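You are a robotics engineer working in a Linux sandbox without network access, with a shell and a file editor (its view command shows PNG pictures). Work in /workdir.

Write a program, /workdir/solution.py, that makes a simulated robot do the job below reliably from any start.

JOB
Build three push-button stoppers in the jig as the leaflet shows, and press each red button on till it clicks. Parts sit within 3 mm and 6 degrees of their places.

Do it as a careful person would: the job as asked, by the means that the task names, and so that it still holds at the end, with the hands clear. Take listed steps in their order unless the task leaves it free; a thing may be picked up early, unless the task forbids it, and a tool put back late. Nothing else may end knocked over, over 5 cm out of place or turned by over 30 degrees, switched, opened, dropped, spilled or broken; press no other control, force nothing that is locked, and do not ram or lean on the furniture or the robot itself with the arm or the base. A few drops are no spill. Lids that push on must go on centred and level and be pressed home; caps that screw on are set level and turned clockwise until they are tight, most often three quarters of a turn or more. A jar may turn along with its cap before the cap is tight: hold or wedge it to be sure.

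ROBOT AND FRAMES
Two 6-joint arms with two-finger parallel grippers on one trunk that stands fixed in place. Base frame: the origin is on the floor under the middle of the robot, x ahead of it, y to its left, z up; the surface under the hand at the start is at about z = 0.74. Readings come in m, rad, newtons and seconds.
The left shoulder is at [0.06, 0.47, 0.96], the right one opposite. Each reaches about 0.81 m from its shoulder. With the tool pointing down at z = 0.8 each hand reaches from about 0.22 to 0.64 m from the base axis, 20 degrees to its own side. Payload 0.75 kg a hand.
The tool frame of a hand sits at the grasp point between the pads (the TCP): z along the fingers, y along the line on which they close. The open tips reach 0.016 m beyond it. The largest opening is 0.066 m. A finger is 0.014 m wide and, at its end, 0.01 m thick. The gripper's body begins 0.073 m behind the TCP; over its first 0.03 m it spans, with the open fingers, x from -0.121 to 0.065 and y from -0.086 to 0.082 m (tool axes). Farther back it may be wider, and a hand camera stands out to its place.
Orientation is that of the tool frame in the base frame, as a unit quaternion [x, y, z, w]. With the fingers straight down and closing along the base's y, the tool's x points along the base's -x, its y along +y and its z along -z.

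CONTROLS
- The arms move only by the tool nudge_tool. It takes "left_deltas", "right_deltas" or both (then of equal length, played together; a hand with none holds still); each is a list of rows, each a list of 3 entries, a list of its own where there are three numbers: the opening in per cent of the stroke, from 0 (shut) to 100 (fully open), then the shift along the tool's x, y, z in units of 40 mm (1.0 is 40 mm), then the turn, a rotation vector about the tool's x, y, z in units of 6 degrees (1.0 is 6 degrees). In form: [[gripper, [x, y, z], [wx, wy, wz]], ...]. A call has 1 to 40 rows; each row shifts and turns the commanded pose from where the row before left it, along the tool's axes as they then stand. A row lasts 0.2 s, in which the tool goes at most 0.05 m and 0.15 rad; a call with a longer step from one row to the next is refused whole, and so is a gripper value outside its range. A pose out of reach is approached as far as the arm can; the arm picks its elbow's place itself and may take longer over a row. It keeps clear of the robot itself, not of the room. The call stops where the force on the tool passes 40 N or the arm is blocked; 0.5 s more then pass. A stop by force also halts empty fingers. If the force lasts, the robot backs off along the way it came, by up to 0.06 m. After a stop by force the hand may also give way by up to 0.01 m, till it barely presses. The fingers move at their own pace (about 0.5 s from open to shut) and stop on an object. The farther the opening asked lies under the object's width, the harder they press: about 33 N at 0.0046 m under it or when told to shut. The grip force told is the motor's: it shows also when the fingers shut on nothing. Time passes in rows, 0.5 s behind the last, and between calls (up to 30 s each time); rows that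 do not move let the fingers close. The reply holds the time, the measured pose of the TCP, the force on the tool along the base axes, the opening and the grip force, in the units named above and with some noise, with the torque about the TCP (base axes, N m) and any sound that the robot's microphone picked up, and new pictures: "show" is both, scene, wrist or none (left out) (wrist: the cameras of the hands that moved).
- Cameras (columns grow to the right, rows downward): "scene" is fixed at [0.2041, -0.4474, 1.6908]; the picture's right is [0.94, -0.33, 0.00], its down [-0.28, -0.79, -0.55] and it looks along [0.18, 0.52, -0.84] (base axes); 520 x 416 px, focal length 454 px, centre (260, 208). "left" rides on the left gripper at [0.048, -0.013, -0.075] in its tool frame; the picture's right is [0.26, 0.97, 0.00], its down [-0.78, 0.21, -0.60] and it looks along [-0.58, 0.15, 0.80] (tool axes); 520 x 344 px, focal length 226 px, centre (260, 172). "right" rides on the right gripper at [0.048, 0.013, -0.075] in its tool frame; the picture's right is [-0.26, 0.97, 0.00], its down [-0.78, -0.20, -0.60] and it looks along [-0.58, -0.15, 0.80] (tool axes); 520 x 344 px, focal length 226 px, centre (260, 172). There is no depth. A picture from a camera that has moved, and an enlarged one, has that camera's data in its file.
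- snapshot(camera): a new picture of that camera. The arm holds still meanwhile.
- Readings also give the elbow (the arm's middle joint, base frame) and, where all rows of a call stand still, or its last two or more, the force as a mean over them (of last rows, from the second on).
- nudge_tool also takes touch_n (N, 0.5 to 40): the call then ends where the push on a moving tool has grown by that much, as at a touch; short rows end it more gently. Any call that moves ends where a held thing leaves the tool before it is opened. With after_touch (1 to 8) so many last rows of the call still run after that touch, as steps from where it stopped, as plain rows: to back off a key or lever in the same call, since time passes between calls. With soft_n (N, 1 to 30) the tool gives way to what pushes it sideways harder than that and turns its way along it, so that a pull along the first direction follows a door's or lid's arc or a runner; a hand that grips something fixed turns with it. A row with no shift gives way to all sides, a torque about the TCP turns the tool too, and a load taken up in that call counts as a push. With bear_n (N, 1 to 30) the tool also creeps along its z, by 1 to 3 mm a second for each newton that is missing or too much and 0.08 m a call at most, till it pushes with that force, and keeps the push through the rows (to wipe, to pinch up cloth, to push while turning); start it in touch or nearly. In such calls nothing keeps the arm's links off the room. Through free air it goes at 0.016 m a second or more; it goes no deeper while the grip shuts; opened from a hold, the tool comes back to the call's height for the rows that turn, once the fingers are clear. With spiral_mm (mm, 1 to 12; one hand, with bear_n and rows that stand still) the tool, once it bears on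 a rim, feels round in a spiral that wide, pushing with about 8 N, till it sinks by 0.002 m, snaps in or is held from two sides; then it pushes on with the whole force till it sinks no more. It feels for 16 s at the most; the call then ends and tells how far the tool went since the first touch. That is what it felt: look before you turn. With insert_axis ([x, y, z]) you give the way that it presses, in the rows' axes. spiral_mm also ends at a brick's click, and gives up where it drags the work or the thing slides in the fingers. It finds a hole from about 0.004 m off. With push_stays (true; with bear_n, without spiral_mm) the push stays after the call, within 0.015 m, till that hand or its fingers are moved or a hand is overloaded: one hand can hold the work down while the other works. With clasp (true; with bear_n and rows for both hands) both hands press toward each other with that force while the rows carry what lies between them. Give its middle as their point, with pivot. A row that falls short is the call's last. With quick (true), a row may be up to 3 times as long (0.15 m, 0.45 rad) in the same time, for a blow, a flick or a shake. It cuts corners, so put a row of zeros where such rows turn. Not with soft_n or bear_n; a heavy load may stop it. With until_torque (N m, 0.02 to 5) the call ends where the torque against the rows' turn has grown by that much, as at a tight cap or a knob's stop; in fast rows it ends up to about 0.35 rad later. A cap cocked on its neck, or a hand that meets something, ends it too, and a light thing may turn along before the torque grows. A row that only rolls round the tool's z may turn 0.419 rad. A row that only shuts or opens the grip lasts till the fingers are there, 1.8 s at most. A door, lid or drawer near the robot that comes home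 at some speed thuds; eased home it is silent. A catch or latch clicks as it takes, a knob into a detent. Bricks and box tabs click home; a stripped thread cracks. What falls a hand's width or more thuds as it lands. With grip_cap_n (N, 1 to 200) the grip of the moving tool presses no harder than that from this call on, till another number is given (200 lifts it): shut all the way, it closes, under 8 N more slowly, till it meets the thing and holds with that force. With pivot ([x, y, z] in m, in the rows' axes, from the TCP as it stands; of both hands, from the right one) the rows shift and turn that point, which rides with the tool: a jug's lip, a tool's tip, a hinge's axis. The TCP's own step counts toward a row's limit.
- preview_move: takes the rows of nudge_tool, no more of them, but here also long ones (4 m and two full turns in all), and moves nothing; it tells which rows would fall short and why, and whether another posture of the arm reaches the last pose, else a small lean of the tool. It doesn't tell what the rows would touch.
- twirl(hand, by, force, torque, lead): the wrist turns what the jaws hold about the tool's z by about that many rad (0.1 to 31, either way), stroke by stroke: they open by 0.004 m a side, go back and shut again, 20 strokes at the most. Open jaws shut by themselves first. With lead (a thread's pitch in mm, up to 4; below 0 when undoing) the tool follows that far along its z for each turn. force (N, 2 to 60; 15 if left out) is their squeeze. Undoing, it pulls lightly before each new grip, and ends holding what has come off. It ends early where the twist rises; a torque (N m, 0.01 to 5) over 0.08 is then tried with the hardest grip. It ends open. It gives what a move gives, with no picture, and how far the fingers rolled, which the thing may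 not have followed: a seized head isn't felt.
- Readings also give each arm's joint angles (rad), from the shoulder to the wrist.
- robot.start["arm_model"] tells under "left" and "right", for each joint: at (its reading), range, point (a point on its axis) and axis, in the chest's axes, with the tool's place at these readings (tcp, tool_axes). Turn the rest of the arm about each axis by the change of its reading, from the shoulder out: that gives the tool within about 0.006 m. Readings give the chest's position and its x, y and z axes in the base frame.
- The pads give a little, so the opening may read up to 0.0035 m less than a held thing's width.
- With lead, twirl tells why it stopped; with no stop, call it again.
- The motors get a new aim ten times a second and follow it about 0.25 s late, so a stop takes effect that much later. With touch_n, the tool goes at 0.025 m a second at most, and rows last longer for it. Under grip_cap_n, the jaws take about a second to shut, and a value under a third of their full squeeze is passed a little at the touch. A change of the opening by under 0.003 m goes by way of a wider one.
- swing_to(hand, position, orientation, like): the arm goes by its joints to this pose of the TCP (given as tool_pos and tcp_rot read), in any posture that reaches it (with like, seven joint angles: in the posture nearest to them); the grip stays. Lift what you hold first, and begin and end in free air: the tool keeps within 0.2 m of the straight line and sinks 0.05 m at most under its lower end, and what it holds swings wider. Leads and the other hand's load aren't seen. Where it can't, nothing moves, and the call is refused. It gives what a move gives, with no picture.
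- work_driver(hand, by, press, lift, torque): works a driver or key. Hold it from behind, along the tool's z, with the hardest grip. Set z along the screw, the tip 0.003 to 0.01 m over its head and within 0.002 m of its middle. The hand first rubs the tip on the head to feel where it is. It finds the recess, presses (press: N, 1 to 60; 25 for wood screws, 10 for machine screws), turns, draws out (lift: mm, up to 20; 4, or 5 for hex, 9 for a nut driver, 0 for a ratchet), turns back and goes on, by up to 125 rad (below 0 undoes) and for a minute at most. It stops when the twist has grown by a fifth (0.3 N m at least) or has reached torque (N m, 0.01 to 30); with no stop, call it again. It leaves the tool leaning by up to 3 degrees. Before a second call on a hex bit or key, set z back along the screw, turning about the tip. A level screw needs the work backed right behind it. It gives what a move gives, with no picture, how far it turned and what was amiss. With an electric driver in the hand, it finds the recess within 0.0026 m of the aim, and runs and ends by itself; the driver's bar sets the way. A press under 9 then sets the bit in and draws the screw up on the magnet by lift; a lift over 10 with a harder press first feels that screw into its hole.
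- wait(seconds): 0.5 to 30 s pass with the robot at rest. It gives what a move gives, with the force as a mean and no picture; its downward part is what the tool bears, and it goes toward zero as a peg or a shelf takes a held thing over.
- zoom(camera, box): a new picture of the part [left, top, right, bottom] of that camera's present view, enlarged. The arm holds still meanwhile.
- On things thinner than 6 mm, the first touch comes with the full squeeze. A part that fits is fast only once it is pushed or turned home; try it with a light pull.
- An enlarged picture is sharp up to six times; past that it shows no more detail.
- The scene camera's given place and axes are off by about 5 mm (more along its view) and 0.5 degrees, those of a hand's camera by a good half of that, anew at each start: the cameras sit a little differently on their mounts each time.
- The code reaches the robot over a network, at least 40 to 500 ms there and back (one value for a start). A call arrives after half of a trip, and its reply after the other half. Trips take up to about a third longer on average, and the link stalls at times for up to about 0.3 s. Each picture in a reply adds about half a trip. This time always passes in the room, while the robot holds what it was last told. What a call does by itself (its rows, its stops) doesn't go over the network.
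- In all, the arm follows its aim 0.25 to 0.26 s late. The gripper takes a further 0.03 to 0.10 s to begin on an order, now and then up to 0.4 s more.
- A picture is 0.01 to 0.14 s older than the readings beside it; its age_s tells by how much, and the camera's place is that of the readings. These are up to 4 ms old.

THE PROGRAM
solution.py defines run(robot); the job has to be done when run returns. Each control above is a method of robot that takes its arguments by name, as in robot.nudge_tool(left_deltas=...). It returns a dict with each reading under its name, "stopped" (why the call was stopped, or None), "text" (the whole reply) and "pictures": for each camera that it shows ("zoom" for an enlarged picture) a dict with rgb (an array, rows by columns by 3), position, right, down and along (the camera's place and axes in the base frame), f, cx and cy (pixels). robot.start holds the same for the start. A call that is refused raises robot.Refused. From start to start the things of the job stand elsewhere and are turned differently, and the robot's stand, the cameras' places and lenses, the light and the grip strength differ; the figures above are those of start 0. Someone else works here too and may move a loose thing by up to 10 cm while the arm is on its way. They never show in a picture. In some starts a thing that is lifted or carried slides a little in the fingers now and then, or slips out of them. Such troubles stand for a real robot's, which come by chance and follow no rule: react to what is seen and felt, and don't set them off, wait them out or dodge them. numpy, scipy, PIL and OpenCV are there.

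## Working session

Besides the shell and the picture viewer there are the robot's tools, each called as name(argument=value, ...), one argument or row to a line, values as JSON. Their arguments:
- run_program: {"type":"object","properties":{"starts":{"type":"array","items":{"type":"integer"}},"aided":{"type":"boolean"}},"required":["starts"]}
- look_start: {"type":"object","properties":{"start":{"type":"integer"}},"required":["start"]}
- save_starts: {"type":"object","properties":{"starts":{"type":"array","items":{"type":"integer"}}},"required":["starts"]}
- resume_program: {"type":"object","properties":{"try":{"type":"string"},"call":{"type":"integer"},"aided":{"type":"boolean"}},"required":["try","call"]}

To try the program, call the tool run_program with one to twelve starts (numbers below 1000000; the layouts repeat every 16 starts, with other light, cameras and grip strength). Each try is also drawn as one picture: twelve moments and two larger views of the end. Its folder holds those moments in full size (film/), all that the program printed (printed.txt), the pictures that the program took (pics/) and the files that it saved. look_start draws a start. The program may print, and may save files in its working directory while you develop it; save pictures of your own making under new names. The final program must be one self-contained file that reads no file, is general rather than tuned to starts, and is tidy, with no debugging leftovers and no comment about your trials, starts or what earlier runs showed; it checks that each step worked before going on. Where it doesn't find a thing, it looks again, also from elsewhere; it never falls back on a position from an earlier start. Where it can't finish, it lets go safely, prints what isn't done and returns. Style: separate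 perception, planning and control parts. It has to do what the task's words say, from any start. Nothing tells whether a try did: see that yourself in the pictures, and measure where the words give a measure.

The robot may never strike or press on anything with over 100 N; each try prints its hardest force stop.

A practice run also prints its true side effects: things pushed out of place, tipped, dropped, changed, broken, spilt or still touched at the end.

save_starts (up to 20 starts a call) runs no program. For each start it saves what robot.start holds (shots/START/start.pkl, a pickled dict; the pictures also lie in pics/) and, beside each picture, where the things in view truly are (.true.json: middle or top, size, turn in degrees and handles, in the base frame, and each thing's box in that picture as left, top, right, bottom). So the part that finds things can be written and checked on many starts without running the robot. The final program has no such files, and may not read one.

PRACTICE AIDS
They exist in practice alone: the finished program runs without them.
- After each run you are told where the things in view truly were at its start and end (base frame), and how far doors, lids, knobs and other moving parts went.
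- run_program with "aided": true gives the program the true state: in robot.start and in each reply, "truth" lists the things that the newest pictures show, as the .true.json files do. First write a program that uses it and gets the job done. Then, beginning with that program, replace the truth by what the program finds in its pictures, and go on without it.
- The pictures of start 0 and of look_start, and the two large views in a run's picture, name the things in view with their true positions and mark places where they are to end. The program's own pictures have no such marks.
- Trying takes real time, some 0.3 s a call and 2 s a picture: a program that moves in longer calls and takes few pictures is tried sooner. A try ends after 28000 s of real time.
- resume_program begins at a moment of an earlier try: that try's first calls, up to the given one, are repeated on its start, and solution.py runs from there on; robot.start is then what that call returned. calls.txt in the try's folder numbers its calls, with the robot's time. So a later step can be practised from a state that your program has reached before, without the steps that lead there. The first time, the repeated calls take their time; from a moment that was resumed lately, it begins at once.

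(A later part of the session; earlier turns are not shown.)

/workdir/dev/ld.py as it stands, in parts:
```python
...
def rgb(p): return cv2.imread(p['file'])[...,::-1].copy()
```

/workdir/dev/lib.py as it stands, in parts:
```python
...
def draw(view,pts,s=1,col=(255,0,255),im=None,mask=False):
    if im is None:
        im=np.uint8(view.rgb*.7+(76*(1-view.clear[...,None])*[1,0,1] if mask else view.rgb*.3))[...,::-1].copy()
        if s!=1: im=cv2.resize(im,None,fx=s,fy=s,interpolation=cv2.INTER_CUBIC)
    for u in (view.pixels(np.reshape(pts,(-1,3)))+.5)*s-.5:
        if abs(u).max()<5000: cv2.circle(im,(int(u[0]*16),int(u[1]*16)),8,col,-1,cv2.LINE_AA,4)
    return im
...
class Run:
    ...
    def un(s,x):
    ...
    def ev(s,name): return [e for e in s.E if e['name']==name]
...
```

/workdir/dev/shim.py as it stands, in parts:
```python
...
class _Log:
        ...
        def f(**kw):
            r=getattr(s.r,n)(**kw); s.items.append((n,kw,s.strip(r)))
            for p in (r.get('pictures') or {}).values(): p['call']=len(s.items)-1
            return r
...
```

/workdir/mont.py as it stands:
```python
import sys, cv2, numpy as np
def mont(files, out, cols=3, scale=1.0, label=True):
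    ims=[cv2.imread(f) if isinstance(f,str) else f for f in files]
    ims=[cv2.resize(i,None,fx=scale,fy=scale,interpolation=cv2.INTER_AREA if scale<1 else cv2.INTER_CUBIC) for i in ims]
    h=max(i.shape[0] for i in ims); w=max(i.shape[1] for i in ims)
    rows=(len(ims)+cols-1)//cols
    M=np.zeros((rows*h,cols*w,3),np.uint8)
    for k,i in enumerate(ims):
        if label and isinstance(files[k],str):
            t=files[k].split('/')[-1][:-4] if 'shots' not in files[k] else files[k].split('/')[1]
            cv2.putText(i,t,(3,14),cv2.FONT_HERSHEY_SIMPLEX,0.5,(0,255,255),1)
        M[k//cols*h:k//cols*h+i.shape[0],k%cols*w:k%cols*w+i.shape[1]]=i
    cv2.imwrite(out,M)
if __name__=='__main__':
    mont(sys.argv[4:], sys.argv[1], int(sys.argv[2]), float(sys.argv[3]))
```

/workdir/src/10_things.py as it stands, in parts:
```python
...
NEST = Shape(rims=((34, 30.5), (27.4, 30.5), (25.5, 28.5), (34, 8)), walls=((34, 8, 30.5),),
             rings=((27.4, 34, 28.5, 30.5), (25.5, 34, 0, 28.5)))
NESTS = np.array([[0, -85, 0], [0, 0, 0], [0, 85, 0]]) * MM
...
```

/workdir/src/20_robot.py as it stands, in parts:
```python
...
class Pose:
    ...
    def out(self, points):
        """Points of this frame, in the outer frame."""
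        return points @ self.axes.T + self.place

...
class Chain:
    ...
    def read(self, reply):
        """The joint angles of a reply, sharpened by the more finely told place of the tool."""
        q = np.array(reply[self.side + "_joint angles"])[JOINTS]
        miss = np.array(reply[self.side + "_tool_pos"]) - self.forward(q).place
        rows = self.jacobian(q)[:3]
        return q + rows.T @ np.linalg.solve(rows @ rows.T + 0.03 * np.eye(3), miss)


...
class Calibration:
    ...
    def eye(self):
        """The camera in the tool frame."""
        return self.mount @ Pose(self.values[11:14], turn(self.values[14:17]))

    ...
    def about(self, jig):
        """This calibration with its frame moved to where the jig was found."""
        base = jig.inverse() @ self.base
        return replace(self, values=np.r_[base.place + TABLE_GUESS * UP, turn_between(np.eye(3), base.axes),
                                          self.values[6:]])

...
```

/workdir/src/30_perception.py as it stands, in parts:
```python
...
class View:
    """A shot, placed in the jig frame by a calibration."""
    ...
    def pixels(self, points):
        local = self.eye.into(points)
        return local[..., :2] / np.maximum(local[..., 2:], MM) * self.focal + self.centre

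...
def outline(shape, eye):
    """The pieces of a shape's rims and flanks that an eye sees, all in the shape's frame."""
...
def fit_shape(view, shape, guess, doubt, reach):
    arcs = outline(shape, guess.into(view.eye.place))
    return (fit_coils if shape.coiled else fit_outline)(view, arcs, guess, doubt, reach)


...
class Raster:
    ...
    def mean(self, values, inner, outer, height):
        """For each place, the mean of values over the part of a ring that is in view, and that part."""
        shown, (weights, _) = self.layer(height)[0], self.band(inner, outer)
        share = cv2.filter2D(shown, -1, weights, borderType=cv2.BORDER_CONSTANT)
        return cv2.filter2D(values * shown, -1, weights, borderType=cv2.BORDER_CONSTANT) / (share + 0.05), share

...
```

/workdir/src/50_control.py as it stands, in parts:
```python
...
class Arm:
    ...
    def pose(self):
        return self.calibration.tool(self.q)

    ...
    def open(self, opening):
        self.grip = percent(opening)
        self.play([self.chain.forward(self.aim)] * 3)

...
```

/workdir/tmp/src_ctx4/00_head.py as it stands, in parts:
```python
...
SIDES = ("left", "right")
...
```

run_program(
  starts=[8,9,10,11,12,13,14,15,17,18],
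  aided=true,
)

```text
start 8: the program ran to its end; ended at 2039 s after 711 calls; force stops 0; side effects: none; picture: runs/027_start8/film.png
truly, at the start (base frame, m): stopper valve middle [0.299, 0.335, 0.765], turned -7.0 degrees; valve seal middle [0.543, 0.415, 0.746], turned -176.0 degrees; stopper body middle [0.272, 0.14, 0.76], turned 150.0 degrees; button spring middle [0.312, 0.037, 0.751], turned 153.0 degrees; stopper valve middle [0.455, 0.241, 0.765], turned 17.0 degrees; valve seal middle [0.494, 0.009, 0.746], turned 49.0 degrees; stopper body middle [0.597, -0.146, 0.76], turned -12.0 degrees; button spring middle [0.28, -0.262, 0.751], turned 179.0 degrees; stopper valve middle [0.487, 0.099, 0.765], turned -102.0 degrees; valve seal middle [0.453, 0.309, 0.746], turned 84.0 degrees; stopper body middle [0.585, 0.032, 0.76], turned 179.0 degrees; button spring middle [0.579, -0.025, 0.751], turned 164.0 degrees; push button middle [0.386, -0.327, 0.746], turned -42.0 degrees; push button middle [0.343, -0.171, 0.746], turned -71.0 degrees; push button middle [0.546, -0.259, 0.746], turned -101.0 degrees
truly, at the end (base frame, m): button spring middle [0.579, -0.025, 0.751], turned 164.0 degrees; push button middle [0.386, -0.327, 0.746], turned -42.0 degrees; push button middle [0.546, -0.259, 0.746], turned -101.0 degrees; blue handled key middle [0.54, 0.595, 0.779], turned 0.0 degrees
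Looking again, as no arm can get at a spring.
Looking again, as no arm can get at a spring.
Looking again, as no arm can get at a spring.
Looking again, as no arm can get at a spring.
Looking again, as no arm can get at a spring.
Looking again, as no arm can get at a spring.
Looking again, as no arm can get at a spring.
Looking again, as no arm can get at a spring.
Looking again, as no arm can get at a spring.
Looking again, as no arm can get at a spring.
Looking again, as no arm can get at a spring.
Looking again, as no arm can get at a spring.
Stopped, as no arm can get at a spring.
Not done: 1 of the 3 stoppers have no spring; 3 of the 3 stoppers have no button.
calls 712 real 4391 cpu 369

start 9: the program ran to its end; ended at 1187 s after 457 calls; force stops 0; side effects: none; picture: runs/027_start9/film.png
truly, at the start (base frame, m): stopper valve middle [0.478, 0.144, 0.765], turned -2.0 degrees; valve seal middle [0.54, 0.254, 0.746], turned -32.0 degrees; stopper body middle [0.584, -0.245, 0.76], turned 99.0 degrees; button spring middle [0.359, 0.001, 0.751], turned -14.0 degrees; stopper valve middle [0.377, 0.126, 0.765], turned -27.0 degrees; valve seal middle [0.455, 0.259, 0.746], turned -10.0 degrees; stopper body middle [0.55, 0.094, 0.76], turned 92.0 degrees; button spring middle [0.611, -0.069, 0.751], turned 162.0 degrees; stopper valve middle [0.534, -0.088, 0.765], turned 102.0 degrees; valve seal middle [0.372, 0.268, 0.746], turned 51.0 degrees; stopper body middle [0.39, -0.251, 0.76], turned 5.0 degrees; button spring middle [0.449, -0.256, 0.751], turned 79.0 degrees; push button middle [0.35, -0.329, 0.746], turned -164.0 degrees; push button middle [0.409, -0.417, 0.746], turned 39.0 degrees; push button middle [0.603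, -0.125, 0.746], turned 106.0 degrees; ribbed pressure screw middle [0.375, 0.515, 0.753], turned -90.0 degrees
truly, at the end (base frame, m): stopper body middle [0.44, -0.061, 0.781], turned 123.0 degrees; stopper body middle [0.439, 0.025, 0.781], turned 81.0 degrees; button spring middle [0.439, 0.024, 0.786], turned 179.0 degrees; stopper body middle [0.441, -0.144, 0.781], turned 8.0 degrees; push button middle [0.441, -0.145, 0.804], turned -149.0 degrees; push button middle [0.44, -0.061, 0.804], turned 78.0 degrees; push button middle [0.439, 0.025, 0.804], turned 122.0 degrees; ribbed pressure screw middle [0.375, 0.515, 0.753], turned -90.0 degrees; screw base middle [0.42, 0.64, 0.758], turned -90.0 degrees; silvered liner middle [0.59, 0.63, 0.829], turned 90.0 degrees; blue handled key middle [0.59, 0.495, 0.779], turned 0.0 degrees; parts block middle [0.352, 0.83, 0.746], turned -90.0 degrees
Looking again, as there is no body in the fingers.
All three stoppers are built and clicked.
calls 458 real 3279 cpu 183

start 10: the program did not end by itself; ended at 213 s after 71 calls; force stops 0; side effects: none; picture: runs/027_start10/film.png
truly, at the start (base frame, m): stopper valve middle [0.341, 0.061, 0.765], turned -159.0 degrees; valve seal middle [0.529, 0.181, 0.746], turned 81.0 degrees; stopper body middle [0.568, 0.055, 0.76], turned 98.0 degrees; button spring middle [0.487, -0.272, 0.751], turned -69.0 degrees; stopper valve middle [0.444, 0.187, 0.765], turned -99.0 degrees; valve seal middle [0.343, -0.019, 0.746], turned 165.0 degrees; stopper body middle [0.633, 0.203, 0.76], turned 48.0 degrees; button spring middle [0.333, -0.181, 0.751], turned 178.0 degrees; stopper valve middle [0.486, 0.368, 0.765], turned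 -110.0 degrees; valve seal middle [0.344, 0.212, 0.746], turned -91.0 degrees; stopper body middle [0.535, -0.172, 0.76], turned 64.0 degrees; button spring middle [0.62, -0.133, 0.751], turned -136.0 degrees; push button middle [0.562, -0.09, 0.746], turned 85.0 degrees; push button middle [0.458, -0.364, 0.746], turned 7.0 degrees; push button middle [0.414, -0.205, 0.746], turned 35.0 degrees
truly, at the end (base frame, m): stopper valve middle [0.341, 0.061, 0.765], turned -159.0 degrees; valve seal middle [0.529, 0.181, 0.746], turned 81.0 degrees; stopper body middle [0.568, 0.055, 0.76], turned 98.0 degrees; button spring middle [0.487, -0.272, 0.751], turned -69.0 degrees; stopper valve middle [0.444, 0.187, 0.765], turned -99.0 degrees; valve seal middle [0.343, -0.019, 0.746], turned 165.0 degrees; stopper body middle [0.633, 0.203, 0.76], turned 48.0 degrees; stopper valve middle [0.486, 0.368, 0.765], turned -110.0 degrees; valve seal middle [0.344, 0.212, 0.746], turned -91.0 degrees; stopper body middle [0.535, -0.172, 0.76], turned 64.0 degrees; button spring middle [0.62, -0.133, 0.751], turned -136.0 degrees; push button middle [0.562, -0.09, 0.746], turned 85.0 degrees; push button middle [0.458, -0.364, 0.746], turned 7.0 degrees; push button middle [0.414, -0.205, 0.746], turned 35.0 degrees; blue handled key middle [0.59, 0.545, 0.779], turned 0.0 degrees; ribbed pressure screw middle [0.375, 0.565, 0.753], turned -90.0 degrees

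start 11: the program ran to its end; ended at 139 s after 50 calls; force stops 0; side effects: none; picture: runs/027_start11/film.png
truly, at the start (base frame, m): stopper valve middle [0.541, 0.138, 0.765], turned 98.0 degrees; valve seal middle [0.446, 0.271, 0.746], turned -103.0 degrees; stopper body middle [0.64, 0.105, 0.76], turned -45.0 degrees; button spring middle [0.375, -0.257, 0.751], turned 173.0 degrees; stopper valve middle [0.333, -0.041, 0.765], turned -99.0 degrees; valve seal middle [0.356, 0.216, 0.746], turned -44.0 degrees; stopper body middle [0.607, -0.315, 0.76], turned 146.0 degrees; button spring middle [0.362, -0.114, 0.751], turned -172.0 degrees; stopper valve middle [0.588, 0.221, 0.765], turned 26.0 degrees; valve seal middle [0.515, -0.033, 0.746], turned 36.0 degrees; stopper body middle [0.586, -0.123, 0.76], turned -34.0 degrees; button spring middle [0.418, -0.35, 0.751], turned 169.0 degrees; push button middle [0.423, -0.258, 0.746], turned -37.0 degrees; push button middle [0.342, -0.207, 0.746], turned 122.0 degrees; push button middle [0.348, -0.365, 0.746], turned -105.0 degrees
truly, at the end (base frame, m): stopper valve middle [0.541, 0.138, 0.765], turned 98.0 degrees; valve seal middle [0.446, 0.271, 0.746], turned -103.0 degrees; stopper body middle [0.64, 0.105, 0.76], turned -45.0 degrees; button spring middle [0.375, -0.257, 0.751], turned 173.0 degrees; stopper valve middle [0.333, -0.041, 0.765], turned -99.0 degrees; valve seal middle [0.356, 0.216, 0.746], turned -44.0 degrees; stopper body middle [0.607, -0.315, 0.76], turned 146.0 degrees; button spring middle [0.362, -0.114, 0.751], turned -172.0 degrees; stopper valve middle [0.588, 0.221, 0.765], turned 26.0 degrees; valve seal middle [0.515, -0.033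, 0.746], turned 36.0 degrees; stopper body middle [0.586, -0.123, 0.76], turned -34.0 degrees; button spring middle [0.418, -0.35, 0.751], turned 169.0 degrees; push button middle [0.423, -0.258, 0.746], turned -37.0 degrees; push button middle [0.342, -0.207, 0.746], turned 122.0 degrees; push button middle [0.348, -0.365, 0.746], turned -105.0 degrees; blue handled key middle [0.59, 0.495, 0.779], turned 0.0 degrees
Stopped, as the jig was not found.
Not done: 3 of the 3 stoppers have no valve; 3 of the 3 stoppers have no seal; 3 of the 3 stoppers have no body; 3 of the 3 stoppers have no spring; 3 of the 3 stoppers have no button.
calls 51 real 148 cpu 12

start 12: the program ran to its end; ended at 1092 s after 407 calls; force stops 0; side effects: none; picture: runs/027_start12/film.png
truly, at the start (base frame, m): stopper valve middle [0.335, 0.158, 0.765], turned 62.0 degrees; valve seal middle [0.376, 0.361, 0.746], turned -42.0 degrees; stopper body middle [0.481, 0.254, 0.76], turned 124.0 degrees; button spring middle [0.544, -0.076, 0.751], turned 87.0 degrees; stopper valve middle [0.31, 0.062, 0.765], turned -63.0 degrees; valve seal middle [0.436, 0.139, 0.746], turned -19.0 degrees; stopper body middle [0.514, 0.04, 0.76], turned 107.0 degrees; button spring middle [0.286, -0.146, 0.751], turned -155.0 degrees; stopper valve middle [0.533, 0.132, 0.765], turned 4.0 degrees; valve seal middle [0.252, 0.338, 0.746], turned -148.0 degrees; stopper body middle [0.547, -0.254, 0.76], turned 1.0 degrees; button spring middle [0.397, -0.327, 0.751], turned -68.0 degrees; push button middle [0.583, -0.414, 0.746], turned -132.0 degrees; push button middle [0.521, -0.129, 0.746], turned 18.0 degrees; push button middle [0.449, -0.24, 0.746], turned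 -135.0 degrees
truly, at the end (base frame, m): stopper body middle [0.39, 0.025, 0.781], turned 99.0 degrees; valve seal middle [0.389, -0.06, 0.764], turned -36.0 degrees; stopper body middle [0.389, -0.06, 0.781], turned 92.0 degrees; stopper valve middle [0.389, -0.06, 0.779], turned -19.0 degrees; push button middle [0.39, 0.025, 0.804], turned 37.0 degrees; screw base middle [0.37, 0.64, 0.758], turned -90.0 degrees; silvered liner middle [0.54, 0.63, 0.829], turned 90.0 degrees; blue handled key middle [0.54, 0.495, 0.779], turned 0.0 degrees
All three stoppers are built and clicked.
calls 408 real 3183 cpu 168

start 13: the program ran to its end; ended at 1039 s after 402 calls; force stops 0; side effects: none; picture: runs/027_start13/film.png
truly, at the start (base frame, m): stopper valve middle [0.421, 0.362, 0.765], turned -53.0 degrees; valve seal middle [0.402, 0.286, 0.746], turned 0.0 degrees; stopper body middle [0.51, 0.058, 0.76], turned -33.0 degrees; button spring middle [0.459, -0.169, 0.751], turned -173.0 degrees; stopper valve middle [0.351, 0.195, 0.765], turned 163.0 degrees; valve seal middle [0.293, 0.107, 0.746], turned 140.0 degrees; stopper body middle [0.336, -0.286, 0.76], turned 59.0 degrees; button spring middle [0.509, -0.185, 0.751], turned 51.0 degrees; stopper valve middle [0.279, 0.191, 0.765], turned -84.0 degrees; valve seal middle [0.483, -0.035, 0.746], turned -83.0 degrees; stopper body middle [0.297, -0.124, 0.76], turned 51.0 degrees; button spring middle [0.475, -0.305, 0.751], turned -43.0 degrees; push button middle [0.291, 0.028, 0.746], turned 119.0 degrees; push button middle [0.422, -0.258, 0.746], turned 6.0 degrees; push button middle [0.596, -0.32, 0.746], turned 1.0 degrees; leaflet middle [0.737, -0.043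, 0.873], turned -100.0 degrees
truly, at the end (base frame, m): stopper valve middle [0.39, -0.146, 0.779], turned -119.0 degrees; stopper body middle [0.389, 0.025, 0.781], turned -43.0 degrees; button spring middle [0.391, -0.062, 0.786], turned -137.0 degrees; stopper body middle [0.39, -0.146, 0.781], turned 71.0 degrees; stopper body middle [0.391, -0.061, 0.781], turned 62.0 degrees; push button middle [0.389, 0.025, 0.804], turned 114.0 degrees; push button middle [0.391, -0.06, 0.804], turned 28.0 degrees; push button middle [0.39, -0.146, 0.804], turned 31.0 degrees; ribbed pressure screw middle [0.325, 0.515, 0.753], turned -90.0 degrees; screw base middle [0.37, 0.64, 0.758], turned -90.0 degrees; silvered liner middle [0.54, 0.63, 0.829], turned 90.0 degrees; blue handled key middle [0.54, 0.495, 0.779], turned 0.0 degrees
All three stoppers are built and clicked.
calls 403 real 3077 cpu 167

start 14: the program ran to its end; ended at 1307 s after 537 calls; force stops 0; side effects: none; picture: runs/027_start14/film.png
truly, at the start (base frame, m): stopper valve middle [0.274, 0.46, 0.765], turned 149.0 degrees; valve seal middle [0.54, 0.277, 0.746], turned 22.0 degrees; stopper body middle [0.314, 0.252, 0.76], turned -138.0 degrees; button spring middle [0.504, -0.087, 0.751], turned 104.0 degrees; stopper valve middle [0.314, 0.548, 0.765], turned 151.0 degrees; valve seal middle [0.493, 0.589, 0.746], turned -128.0 degrees; stopper body middle [0.478, 0.389, 0.76], turned -81.0 degrees; button spring middle [0.298, -0.147, 0.751], turned 60.0 degrees; stopper valve middle [0.541, 0.194, 0.765], turned -137.0 degrees; valve seal middle [0.44, 0.479, 0.746], turned -115.0 degrees; stopper body middle [0.633, 0.341, 0.76], turned 168.0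 degrees; button spring middle [0.359, -0.107, 0.751], turned 1.0 degrees; push button middle [0.324, -0.046, 0.746], turned -29.0 degrees; push button middle [0.53, 0.032, 0.746], turned 64.0 degrees; push button middle [0.265, 0.118, 0.746], turned 158.0 degrees
truly, at the end (base frame, m): stopper body middle [0.389, 0.139, 0.781], turned -145.0 degrees; button spring middle [0.39, 0.055, 0.786], turned 123.0 degrees; stopper body middle [0.389, 0.056, 0.781], turned -120.0 degrees; push button middle [0.389, 0.055, 0.804], turned 49.0 degrees; ribbed pressure screw middle [0.325, 0.715, 0.753], turned -90.0 degrees; blue handled key middle [0.54, 0.695, 0.779], turned 0.0 degrees; screw base middle [0.37, 0.84, 0.758], turned -90.0 degrees; silvered liner middle [0.54, 0.83, 0.829], turned 90.0 degrees
Looking again, as a button does not go into its place.
All three stoppers are built and clicked.
calls 538 real 3580 cpu 176

start 15: the program ran to its end; ended at 1178 s after 412 calls; force stops 0; side effects: none; picture: runs/027_start15/film.png
truly, at the start (base frame, m): stopper valve middle [0.507, 0.115, 0.765], turned -61.0 degrees; valve seal middle [0.282, 0.025, 0.746], turned -173.0 degrees; stopper body middle [0.297, -0.109, 0.76], turned 114.0 degrees; button spring middle [0.587, 0.049, 0.751], turned -22.0 degrees; stopper valve middle [0.327, 0.249, 0.765], turned -175.0 degrees; valve seal middle [0.359, 0.174, 0.746], turned 47.0 degrees; stopper body middle [0.362, -0.288, 0.76], turned -168.0 degrees; button spring middle [0.475, -0.214, 0.751], turned 159.0 degrees; stopper valve middle [0.474, 0.19, 0.765], turned -3.0 degrees; valve seal middle [0.589, 0.271, 0.746], turned 5.0 degrees; stopper body middle [0.513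, -0.05, 0.76], turned -129.0 degrees; button spring middle [0.436, -0.359, 0.751], turned -98.0 degrees; push button middle [0.602, -0.158, 0.746], turned 99.0 degrees; push button middle [0.473, -0.432, 0.746], turned -33.0 degrees; push button middle [0.301, -0.203, 0.746], turned -6.0 degrees
truly, at the end (base frame, m): stopper valve middle [0.389, -0.144, 0.779], turned -103.0 degrees; stopper body middle [0.391, -0.059, 0.781], turned 124.0 degrees; button spring middle [0.389, 0.025, 0.786], turned -38.0 degrees; stopper body middle [0.389, -0.144, 0.781], turned -154.0 degrees; stopper valve middle [0.39, -0.06, 0.779], turned -28.0 degrees; valve seal middle [0.39, -0.06, 0.764], turned -35.0 degrees; stopper body middle [0.389, 0.025, 0.781], turned -116.0 degrees; push button middle [0.39, 0.025, 0.804], turned 124.0 degrees; push button middle [0.39, -0.06, 0.804], turned 13.0 degrees; push button middle [0.389, -0.144, 0.804], turned -10.0 degrees; ribbed pressure screw middle [0.325, 0.515, 0.753], turned -90.0 degrees; screw base middle [0.37, 0.64, 0.758], turned -90.0 degrees; silvered liner middle [0.54, 0.63, 0.829], turned 90.0 degrees; blue handled key middle [0.54, 0.495, 0.779], turned 0.0 degrees; parts block middle [0.302, 0.83, 0.746], turned -90.0 degrees
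All three stoppers are built and clicked.
calls 413 real 3219 cpu 167

start 17: the program ran to its end; ended at 1079 s after 406 calls; force stops 0; side effects: none; picture: runs/027_start17/film.png
truly, at the start (base frame, m): stopper valve middle [0.479, 0.325, 0.765], turned 140.0 degrees; valve seal middle [0.503, 0.127, 0.746], turned 171.0 degrees; stopper body middle [0.311, 0.159, 0.76], turned -26.0 degrees; button spring middle [0.465, -0.046, 0.751], turned -4.0 degrees; stopper valve middle [0.499, 0.039, 0.765], turned -38.0 degrees; valve seal middle [0.421, 0.18, 0.746], turned -168.0 degrees; stopper body middle [0.499, -0.131, 0.76], turned 119.0 degrees; button spring middle [0.281, -0.117, 0.751], turned -113.0 degrees; stopper valve middle [0.574, 0.068, 0.765], turned 108.0 degrees; valve seal middle [0.332, 0.31, 0.746], turned -133.0 degrees; stopper body middle [0.528, -0.382, 0.76], turned -159.0 degrees; button spring middle [0.271, -0.347, 0.751], turned -24.0 degrees; push button middle [0.452, -0.289, 0.746], turned -95.0 degrees; push button middle [0.4, -0.426, 0.746], turned 117.0 degrees; push button middle [0.335, -0.307, 0.746], turned -124.0 degrees
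truly, at the end (base frame, m): stopper valve middle [0.39, 0.025, 0.779], turned 102.0 degrees; valve seal middle [0.39, -0.06, 0.764], turned 150.0 degrees; stopper body middle [0.39, 0.025, 0.781], turned -31.0 degrees; valve seal middle [0.389, 0.025, 0.764], turned 172.0 degrees; stopper body middle [0.39, -0.145, 0.781], turned 125.0 degrees; stopper body middle [0.389, -0.059, 0.781], turned -118.0 degrees; push button middle [0.39, 0.025, 0.804], turned -64.0 degrees; push button middle [0.39, -0.144, 0.804], turned 153.0 degrees; push button middle [0.39, -0.059, 0.804], turned -104.0 degrees; ribbed pressure screw middle [0.325, 0.515, 0.753], turned -90.0 degrees; screw base middle [0.37, 0.64, 0.758], turned -90.0 degrees; silvered liner middle [0.54, 0.63, 0.829], turned 90.0 degrees; blue handled key middle [0.54, 0.495, 0.779], turned 0.0 degrees
All three stoppers are built and clicked.
calls 407 real 3165 cpu 170

start 18: the program ran to its end; ended at 1093 s after 418 calls; force stops 0; side effects: none; picture: runs/027_start18/film.png
truly, at the start (base frame, m): stopper valve middle [0.524, 0.384, 0.765], turned 162.0 degrees; valve seal middle [0.27, 0.181, 0.746], turned 91.0 degrees; stopper body middle [0.462, 0.1, 0.76], turned -16.0 degrees; button spring middle [0.362, -0.147, 0.751], turned 171.0 degrees; stopper valve middle [0.433, 0.347, 0.765], turned 11.0 degrees; valve seal middle [0.344, 0.503, 0.746], turned -147.0 degrees; stopper body middle [0.482, 0.006, 0.76], turned -139.0 degrees; button spring middle [0.471, -0.223, 0.751], turned -115.0 degrees; stopper valve middle [0.532, 0.224, 0.765], turned 70.0 degrees; valve seal middle [0.433, 0.267, 0.746], turned -107.0 degrees; stopper body middle [0.467,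 -0.129, 0.76], turned -145.0 degrees; button spring middle [0.377, -0.198, 0.751], turned 103.0 degrees; push button middle [0.298, -0.201, 0.746], turned 42.0 degrees; push button middle [0.243, 0.072, 0.746], turned 39.0 degrees; push button middle [0.247, -0.301, 0.746], turned 79.0 degrees; leaflet middle [0.735, 0.094, 0.873], turned -84.0 degrees
truly, at the end (base frame, m): stopper body middle [0.34, 0.176, 0.781], turned -43.0 degrees; stopper body middle [0.339, 0.09, 0.781], turned -146.0 degrees; button spring middle [0.34, 0.088, 0.786], turned -83.0 degrees; stopper body middle [0.34, 0.006, 0.781], turned -126.0 degrees; push button middle [0.34, 0.089, 0.804], turned 12.0 degrees; push button middle [0.34, 0.175, 0.804], turned -3.0 degrees; push button middle [0.34, 0.005, 0.804], turned 67.0 degrees; ribbed pressure screw middle [0.275, 0.665, 0.753], turned -90.0 degrees; blue handled key middle [0.49, 0.645, 0.779], turned 0.0 degrees; screw base middle [0.32, 0.79, 0.758], turned -90.0 degrees; silvered liner middle [0.49, 0.78, 0.829], turned 90.0 degrees
Looking again, as a body is not where it was.
All three stoppers are built and clicked.
calls 419 real 3133 cpu 226
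```

```bash
cd /workdir; ls runs/027_start10 | head -20; cat runs/027_start10/printed.txt | tail; tail -5 runs/027_start10/calls.txt | cut -c1-250; echo; tail -22 runs/027_start11/calls.txt | cut -c1-100; cat dev/ld.py
```

```text
calls.txt
film
film.png
pics
printed.txt
solution.py
67 196.6 s zoom
68 200.2 s nudge_tool
69 200.6 s zoom
70 208.9 s nudge_tool
71 212.6 s nudge_tool

29 85.6 s nudge_tool
30 85.7 s snapshot
31 91.8 s nudge_tool
32 91.9 s snapshot
33 97.9 s nudge_tool
34 97.9 s snapshot
35 104.4 s nudge_tool
36 104.5 s snapshot
37 111.9 s nudge_tool
38 112.0 s snapshot
39 120.1 s nudge_tool
40 120.2 s zoom
41 120.8 s snapshot
42 124.4 s nudge_tool
43 124.5 s zoom
44 125.0 s snapshot
45 129.7 s nudge_tool
46 129.8 s zoom
47 130.3 s snapshot
48 131.8 s nudge_tool
49 132.6 s swing_to
50 138.6 s nudge_tool
import pickle, glob, json, cv2, numpy as np, os
def load(run):
    """log items with their pictures attached"""
    L=pickle.load(open(run+'/log.pkl','rb')); files=sorted(glob.glob(run+'/pics/*.png')); k=0; out=[]
    fs={}
    for f in files:
        j=json.load(open(f[:-4]+'.json')); fs.setdefault((tuple(np.round(j['position'],4)),round(j['f'],1),round(j['cx'],1),round(j['cy'],1)),[]).append(f)
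    for n,kw,r in L:
        for c,p in r.get('pictures',{}).items():
            key=(tuple(np.round(p['position'],4)),round(p['f'],1),round(p['cx'],1),round(p['cy'],1))
            if fs.get(key): p['file']=fs[key].pop(0)
    return L
def rgb(p): return cv2.imread(p['file'])[...,::-1].copy()
```

```bash
cd /workdir && cat > tmp/c2.py <<'E'
exec(open('dev/lib.py').read())
R=Run(sys.argv[1]); ims=[]
cals=R.ev('calibrate')
for call in map(int,sys.argv[2:]):
    e=[e for e in cals if e['call']<=call+1][-1]; c=R.un(e['out'])
    k=call
    while 'left_tool_pos' not in R.L[k][2]: k-=1
    sh=R.un(('Shot',call,c.chain.read(R.L[k][2]),.066)); v=View(sh,c); im=None; o=[]
    for n in NESTS:
        im=draw(v,n+outline(NEST,v.eye.place-n)[:,::2],im=im); f=fit_shape(v,NEST,Pose(n),[.014]*3+[.005]*3,.014); o.append((round(float(f.seen),2),round(float(f.support),2),((f.pose.place-n)*1e3).round().tolist()))
        im=draw(v,f.pose.out(outline(NEST,v.eye.place-n)[:,2]),im=im,col=(0,255,0))
    print(call,o); ims.append(im)
cv2.imwrite('tmp/a.png',np.vstack([np.hstack(ims[i:i+2]) for i in range(0,len(ims),2)]))
E
python3 tmp/c2.py runs/027_start11 7 9 11 17
```

```text
7 [(0.0, 0.0, [0.0, 0.0, 0.0]), (0.0, 0.0, [0.0, 0.0, 0.0]), (0.0, 0.0, [0.0, 0.0, 0.0])]
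9 [(0.48, 0.0, [-0.0, 0.0, -0.0]), (1.0, 0.0, [0.0, 0.0, 0.0]), (0.69, 0.0, [0.0, 0.0, 0.0])]
11 [(0.67, 0.0, [-1.0, 2.0, 0.0]), (0.83, 0.07, [4.0, -5.0, -7.0]), (1.0, 0.0, [0.0, 0.0, 0.0])]
17 [(0.9, 0.05, [-8.0, -3.0, -4.0]), (0.98, 0.05, [4.0, 3.0, 9.0]), (0.92, 0.01, [-2.0, 0.0, 1.0])]
```

View /workdir/tmp/a.png

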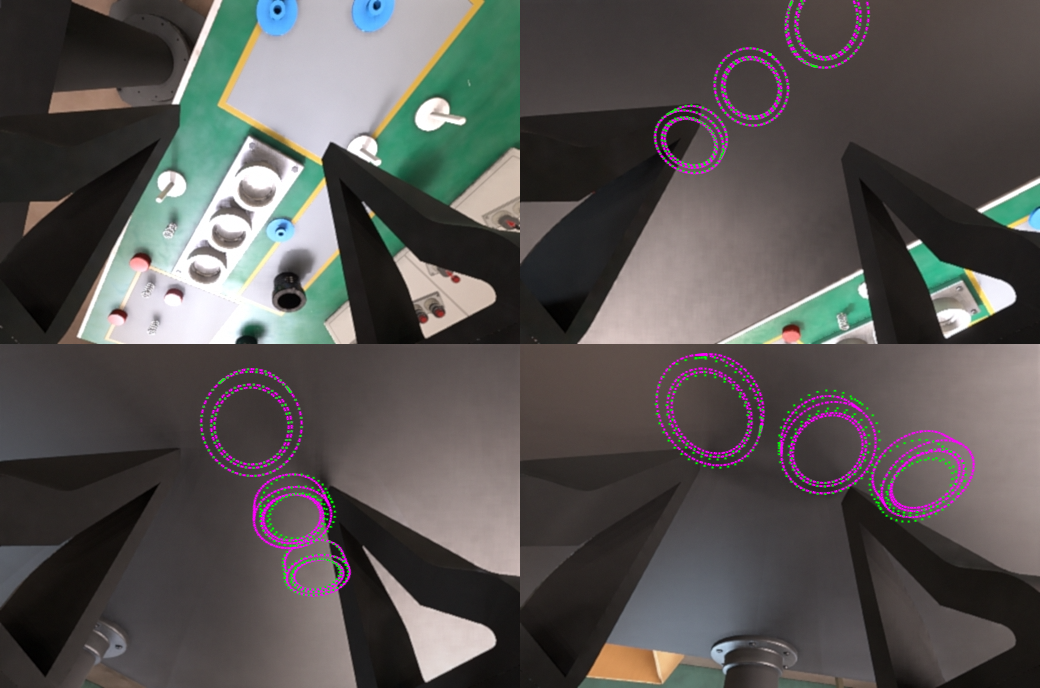

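```bash
cd /workdir && cat > tmp/c3.py <<'E'
exec(open('dev/lib.py').read())
ims=[]
for run in sys.argv[1:]:
    R=Run(run)
    for e in R.ev('find_jig'):
        v0=R.un(e['args'][0]); sc,jig=R.un(e['out']); c=v0.cal.about(jig); v=View(v0.shot,c); im=None; o=[]
        for n in NESTS:
            im=draw(v,n+outline(NEST,v.eye.place-n)[:,2],im=im,s=2); f=fit_shape(v,NEST,Pose(n),[.008]*3+[.005]*3,.008); o.append((round(float(f.seen),2),round(float(f.support),2)))
            im=draw(v,f.pose.out(outline(NEST,v.eye.place-n)[:,2]),im=im,col=(0,255,0),s=2)
        print(run[-7:],c.chain.side[0],e['call'],round(float(sc),2),o); u=np.int32(v.pixels(np.zeros(3))*2); u=np.clip(u,[200,200],[840,488]); ims.append(im[u[1]-200:u[1]+200,u[0]-200:u[0]+200])
ims=ims[:6]; ims+=[ims[0]*0]*(6-len(ims))
cv2.imwrite('tmp/a.png',np.vstack([np.hstack(ims[i:i+3]) for i in (0,3)]))
E
python3 tmp/c3.py runs/027_start{11,8,9,12,13,14,15,17,18} runs/025_start*
```

```text
start11 l 8 1.41 [(1.0, 0.44), (1.0, 0.45), (1.0, 0.47)]
start11 l 24 0.72 [(1.0, 0.41), (1.0, 0.4), (1.0, 0.09)]
start11 l 27 1.42 [(1.0, 0.54), (0.91, 0.46), (0.58, 0.55)]
start11 l 42 1.21 [(1.0, 0.41), (1.0, 0.42), (1.0, 0.43)]
start11 l 45 1.26 [(1.0, 0.52), (1.0, 0.46), (0.57, 0.48)]
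start11 l 48 0.78 [(0.59, 0.43), (0.59, 0.41), (0.68, 0.09)]
_start8 l 8 1.74 [(1.0, 0.66), (1.0, 0.75), (1.0, 0.73)]
_start8 r 24 2.11 [(1.0, 0.78), (1.0, 0.84), (1.0, 0.82)]
_start9 l 8 1.51 [(1.0, 0.68), (1.0, 0.72), (1.0, 0.8)]
_start9 r 24 2.11 [(1.0, 0.59), (1.0, 0.84), (1.0, 0.84)]
start12 l 8 1.44 [(1.0, 0.61), (1.0, 0.56), (1.0, 0.51)]
start12 r 24 1.84 [(1.0, 0.6), (1.0, 0.77), (1.0, 0.85)]
start13 l 8 1.68 [(1.0, 0.83), (1.0, 0.83), (1.0, 0.74)]
start13 r 24 2.4 [(1.0, 0.74), (1.0, 0.75), (1.0, 0.85)]
start14 l 8 1.66 [(1.0, 0.44), (1.0, 0.7), (0.58, 0.79)]
start14 r 24 1.0 [(1.0, 0.66), (1.0, 0.64), (1.0, 0.56)]
start14 r 27 0.67 [(1.0, 0.24), (1.0, 0.31), (1.0, 0.37)]
start14 r 30 1.66 [(1.0, 0.67), (1.0, 0.66), (1.0, 0.65)]
start15 l 8 1.5 [(1.0, 0.71), (1.0, 0.48), (1.0, 0.48)]
start15 r 24 1.67 [(1.0, 0.55), (1.0, 0.68), (1.0, 0.82)]
start17 l 8 1.44 [(1.0, 0.6), (1.0, 0.64), (1.0, 0.73)]
start17 r 24 2.09 [(1.0, 0.66), (1.0, 0.67), (1.0, 0.75)]
start18 l 8 1.27 [(0.3, 0.38), (0.78, 0.7), (0.8, 0.69)]
start18 l 11 0.77 [(1.0, 0.56), (1.0, 0.46), (1.0, 0.34)]
start18 l 14 1.51 [(1.0, 0.61), (1.0, 0.66), (0.41, 0.85)]
start18 r 30 1.08 [(1.0, 0.61), (1.0, 0.62), (1.0, 0.37)]
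start18 r 33 1.12 [(1.0, 0.52), (1.0, 0.41), (1.0, 0.42)]
start18 r 36 1.71 [(1.0, 0.65), (1.0, 0.78), (1.0, 0.76)]
_start0 l 8 2.0 [(1.0, 0.72), (1.0, 0.72), (1.0, 0.72)]
_start0 r 24 2.24 [(1.0, 0.78), (1.0, 0.77), (1.0, 0.72)]
_start1 l 8 1.55 [(1.0, 0.66), (1.0, 0.77), (1.0, 0.66)]
_start1 r 24 2.4 [(1.0, 0.71), (1.0, 0.73), (1.0, 0.78)]
_start2 l 8 1.21 [(0.2, 0.52), (0.79, 0.73), (0.81, 0.7)]
_start2 l 11 0.79 [(1.0, 0.59), (1.0, 0.15), (1.0, 0.17)]
_start2 l 14 1.58 [(1.0, 0.73), (1.0, 0.78), (0.38, 0.75)]
_start2 r 30 1.09 [(0.63, 0.58), (0.79, 0.46), (1.0, 0.5)]
_start2 r 33 1.07 [(1.0, 0.53), (1.0, 0.33), (1.0, 0.52)]
_start2 r 36 2.37 [(1.0, 0.72), (1.0, 0.84), (1.0, 0.79)]
_start3 l 8 1.92 [(1.0, 0.62), (1.0, 0.58), (1.0, 0.82)]
_start3 r 24 2.1 [(1.0, 0.7), (1.0, 0.84), (1.0, 0.85)]
_start4 l 8 1.78 [(1.0, 0.5), (1.0, 0.69), (0.73, 0.71)]
_start4 r 24 1.17 [(1.0, 0.17), (1.0, 0.57), (1.0, 0.48)]
_start4 r 27 0.98 [(0.91, 0.27), (1.0, 0.55), (1.0, 0.26)]
_start4 r 30 1.92 [(1.0, 0.75), (1.0, 0.8), (1.0, 0.85)]
_start5 l 8 1.88 [(1.0, 0.47), (1.0, 0.67), (1.0, 0.79)]
_start5 r 24 1.36 [(1.0, 0.18), (1.0, 0.69), (1.0, 0.75)]
_start5 r 39 0.72 [(1.0, 0.16), (1.0, 0.22), (1.0, 0.19)]
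_start5 r 42 2.16 [(1.0, 0.7), (1.0, 0.77), (1.0, 0.79)]
_start6 l 8 1.64 [(1.0, 0.44), (1.0, 0.49), (1.0, 0.4)]
_start6 l 24 1.47 [(1.0, 0.52), (1.0, 0.54), (1.0, 0.49)]
_start6 l 39 1.5 [(0.49, 0.46), (0.59, 0.79), (1.0, 0.78)]
_start6 r 55 1.83 [(1.0, 0.56), (1.0, 0.71), (1.0, 0.68)]
_start7 l 8 0.95 [(1.0, 0.47), (1.0, 0.43), (1.0, 0.1)]
_start7 l 11 0.64 [(0.63, 0.23), (1.0, 0.23), (1.0, 0.41)]
_start7 l 14 1.67 [(1.0, 0.73), (1.0, 0.77), (1.0, 0.53)]
_start7 r 30 1.65 [(0.48, 0.42), (1.0, 0.66), (1.0, 0.66)]
```

View /workdir/tmp/a.png

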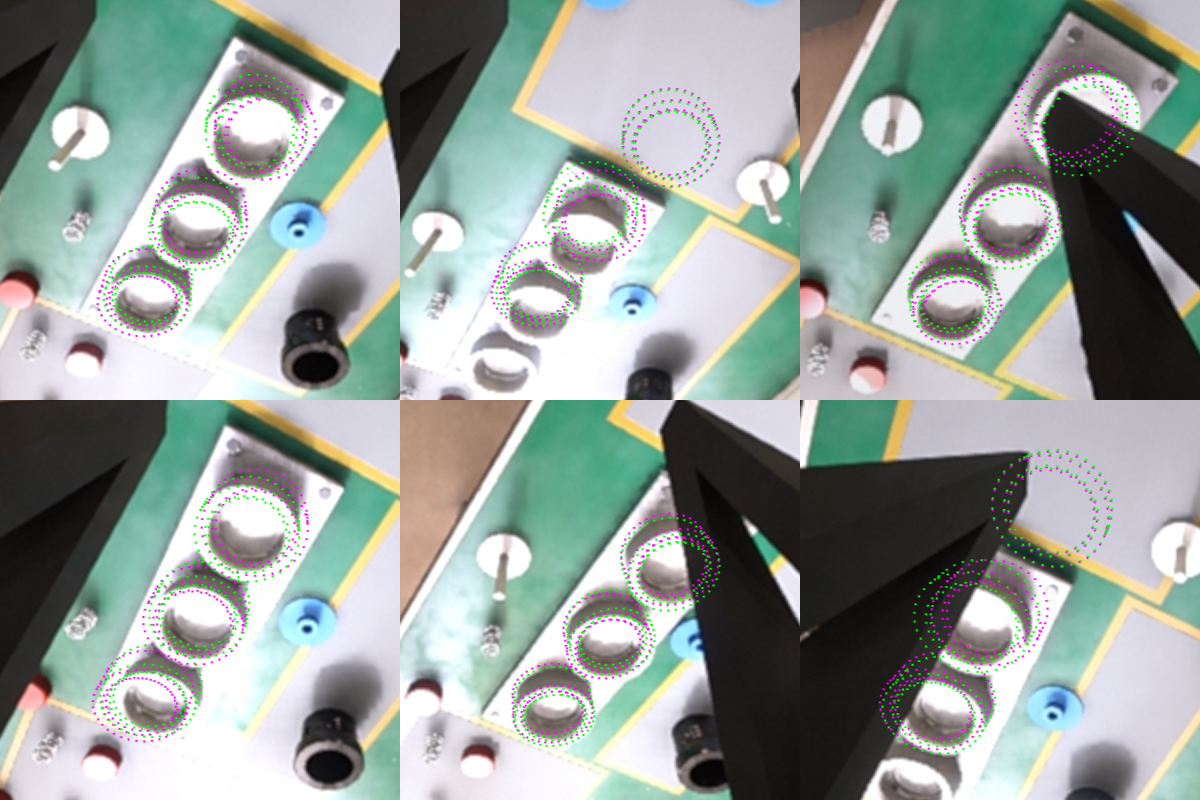

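```bash
cd /workdir && sed -i 's/\[e for e in cals if e\[.call.\]<=call+1\]\[-1\]/[e for e in cals if e["call"]<=int(os.environ.get("C",call+1))][-1]/' tmp/c2.py && C=39 python3 tmp/c2.py runs/027_start11 28 30 32 34 36 38
```

```text
28 [(0.48, 0.45, [0.0, 2.0, 3.0]), (0.47, 0.41, [5.0, -12.0, -17.0]), (1.0, 0.51, [-0.0, 0.0, 3.0])]
30 [(1.0, 0.61, [1.0, -4.0, -3.0]), (1.0, 0.49, [1.0, -1.0, -2.0]), (1.0, 0.58, [1.0, -0.0, -1.0])]
32 [(0.0, 0.0, [0.0, 0.0, 0.0]), (0.44, 0.45, [-0.0, 1.0, 1.0]), (1.0, 0.65, [0.0, -0.0, 1.0])]
34 [(0.61, 0.58, [4.0, -5.0, -5.0]), (1.0, 0.5, [1.0, 0.0, -1.0]), (0.57, 0.83, [0.0, 0.0, -0.0])]
36 [(0.27, 0.53, [3.0, 9.0, 7.0]), (0.79, 0.41, [-1.0, 6.0, -5.0]), (0.87, 0.75, [1.0, -0.0, -1.0])]
38 [(0.6, 0.53, [-0.0, 3.0, 3.0]), (1.0, 0.5, [0.0, 1.0, 0.0]), (1.0, 0.61, [0.0, -0.0, 0.0])]
```

View /workdir/tmp/a.png

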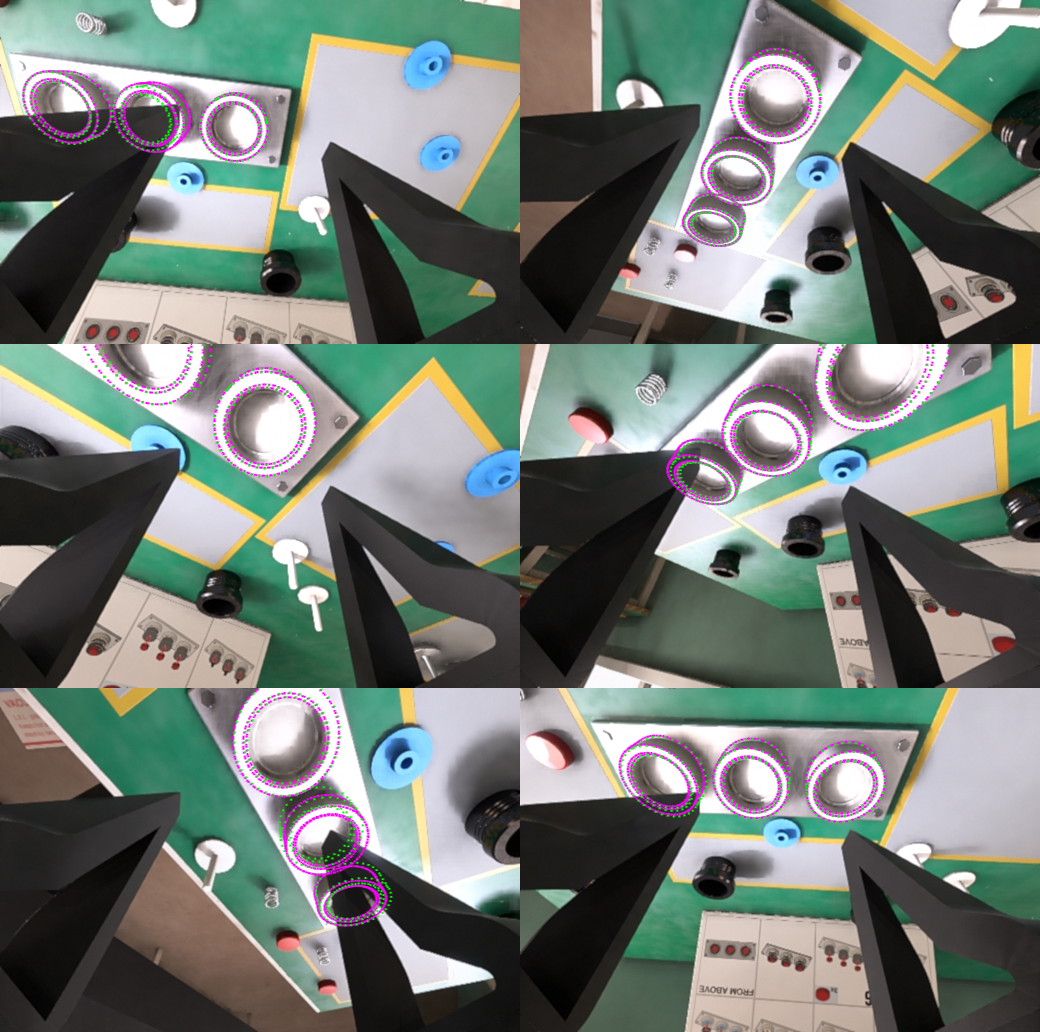

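```bash
cd /workdir && cat > tmp/c4.py <<'E'
exec(open('dev/lib.py').read())
for run in sys.argv[1:]:
    R=Run(run); o=[]
    for side in SIDES:
        P=[next(iter(r['pictures'].values())) for n,kw,r in R.L[:40] if n=='snapshot' and kw['camera']==side]
        if not P: continue
        A=np.concatenate([rgb(p).reshape(-1,3) for p in P]); o.append((np.percentile(A,99.7,axis=0).astype(int).tolist(),round(float((A.min(1)>240).mean()*100),1)))
    print(run[-7:],o)
E
python3 tmp/c4.py runs/027_start{11,8,9,12,13,14,15,17,18} runs/025_start*
```

```text
start11 [([255, 255, 255], 3.8)]
_start8 [([255, 255, 255], 2.4), ([255, 245, 225], 0.0)]
_start9 [([255, 255, 255], 1.8), ([255, 255, 255], 1.9)]
start12 [([182, 192, 200], 0.0), ([255, 255, 244], 0.5)]
start13 [([254, 249, 246], 0.4), ([255, 255, 238], 0.2)]
start14 [([255, 255, 254], 3.4), ([254, 252, 250], 1.2)]
start15 [([255, 255, 255], 2.2), ([255, 255, 255], 6.1)]
start17 [([255, 255, 255], 1.6), ([255, 255, 255], 2.6)]
start18 [([255, 255, 255], 5.5), ([255, 255, 255], 8.2)]
_start0 [([255, 248, 239], 0.2), ([255, 248, 237], 0.1)]
_start1 [([255, 248, 246], 0.6), ([235, 235, 236], 0.0)]
_start2 [([255, 255, 255], 2.0), ([254, 248, 240], 0.3)]
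_start3 [([255, 255, 254], 0.6), ([255, 255, 255], 2.9)]
_start4 [([255, 255, 255], 2.8), ([255, 255, 252], 0.9)]
_start5 [([243, 254, 254], 0.6), ([255, 255, 251], 1.3)]
_start6 [([255, 254, 238], 0.2)]
_start7 [([255, 255, 255], 2.4), ([255, 255, 255], 2.9)]
```

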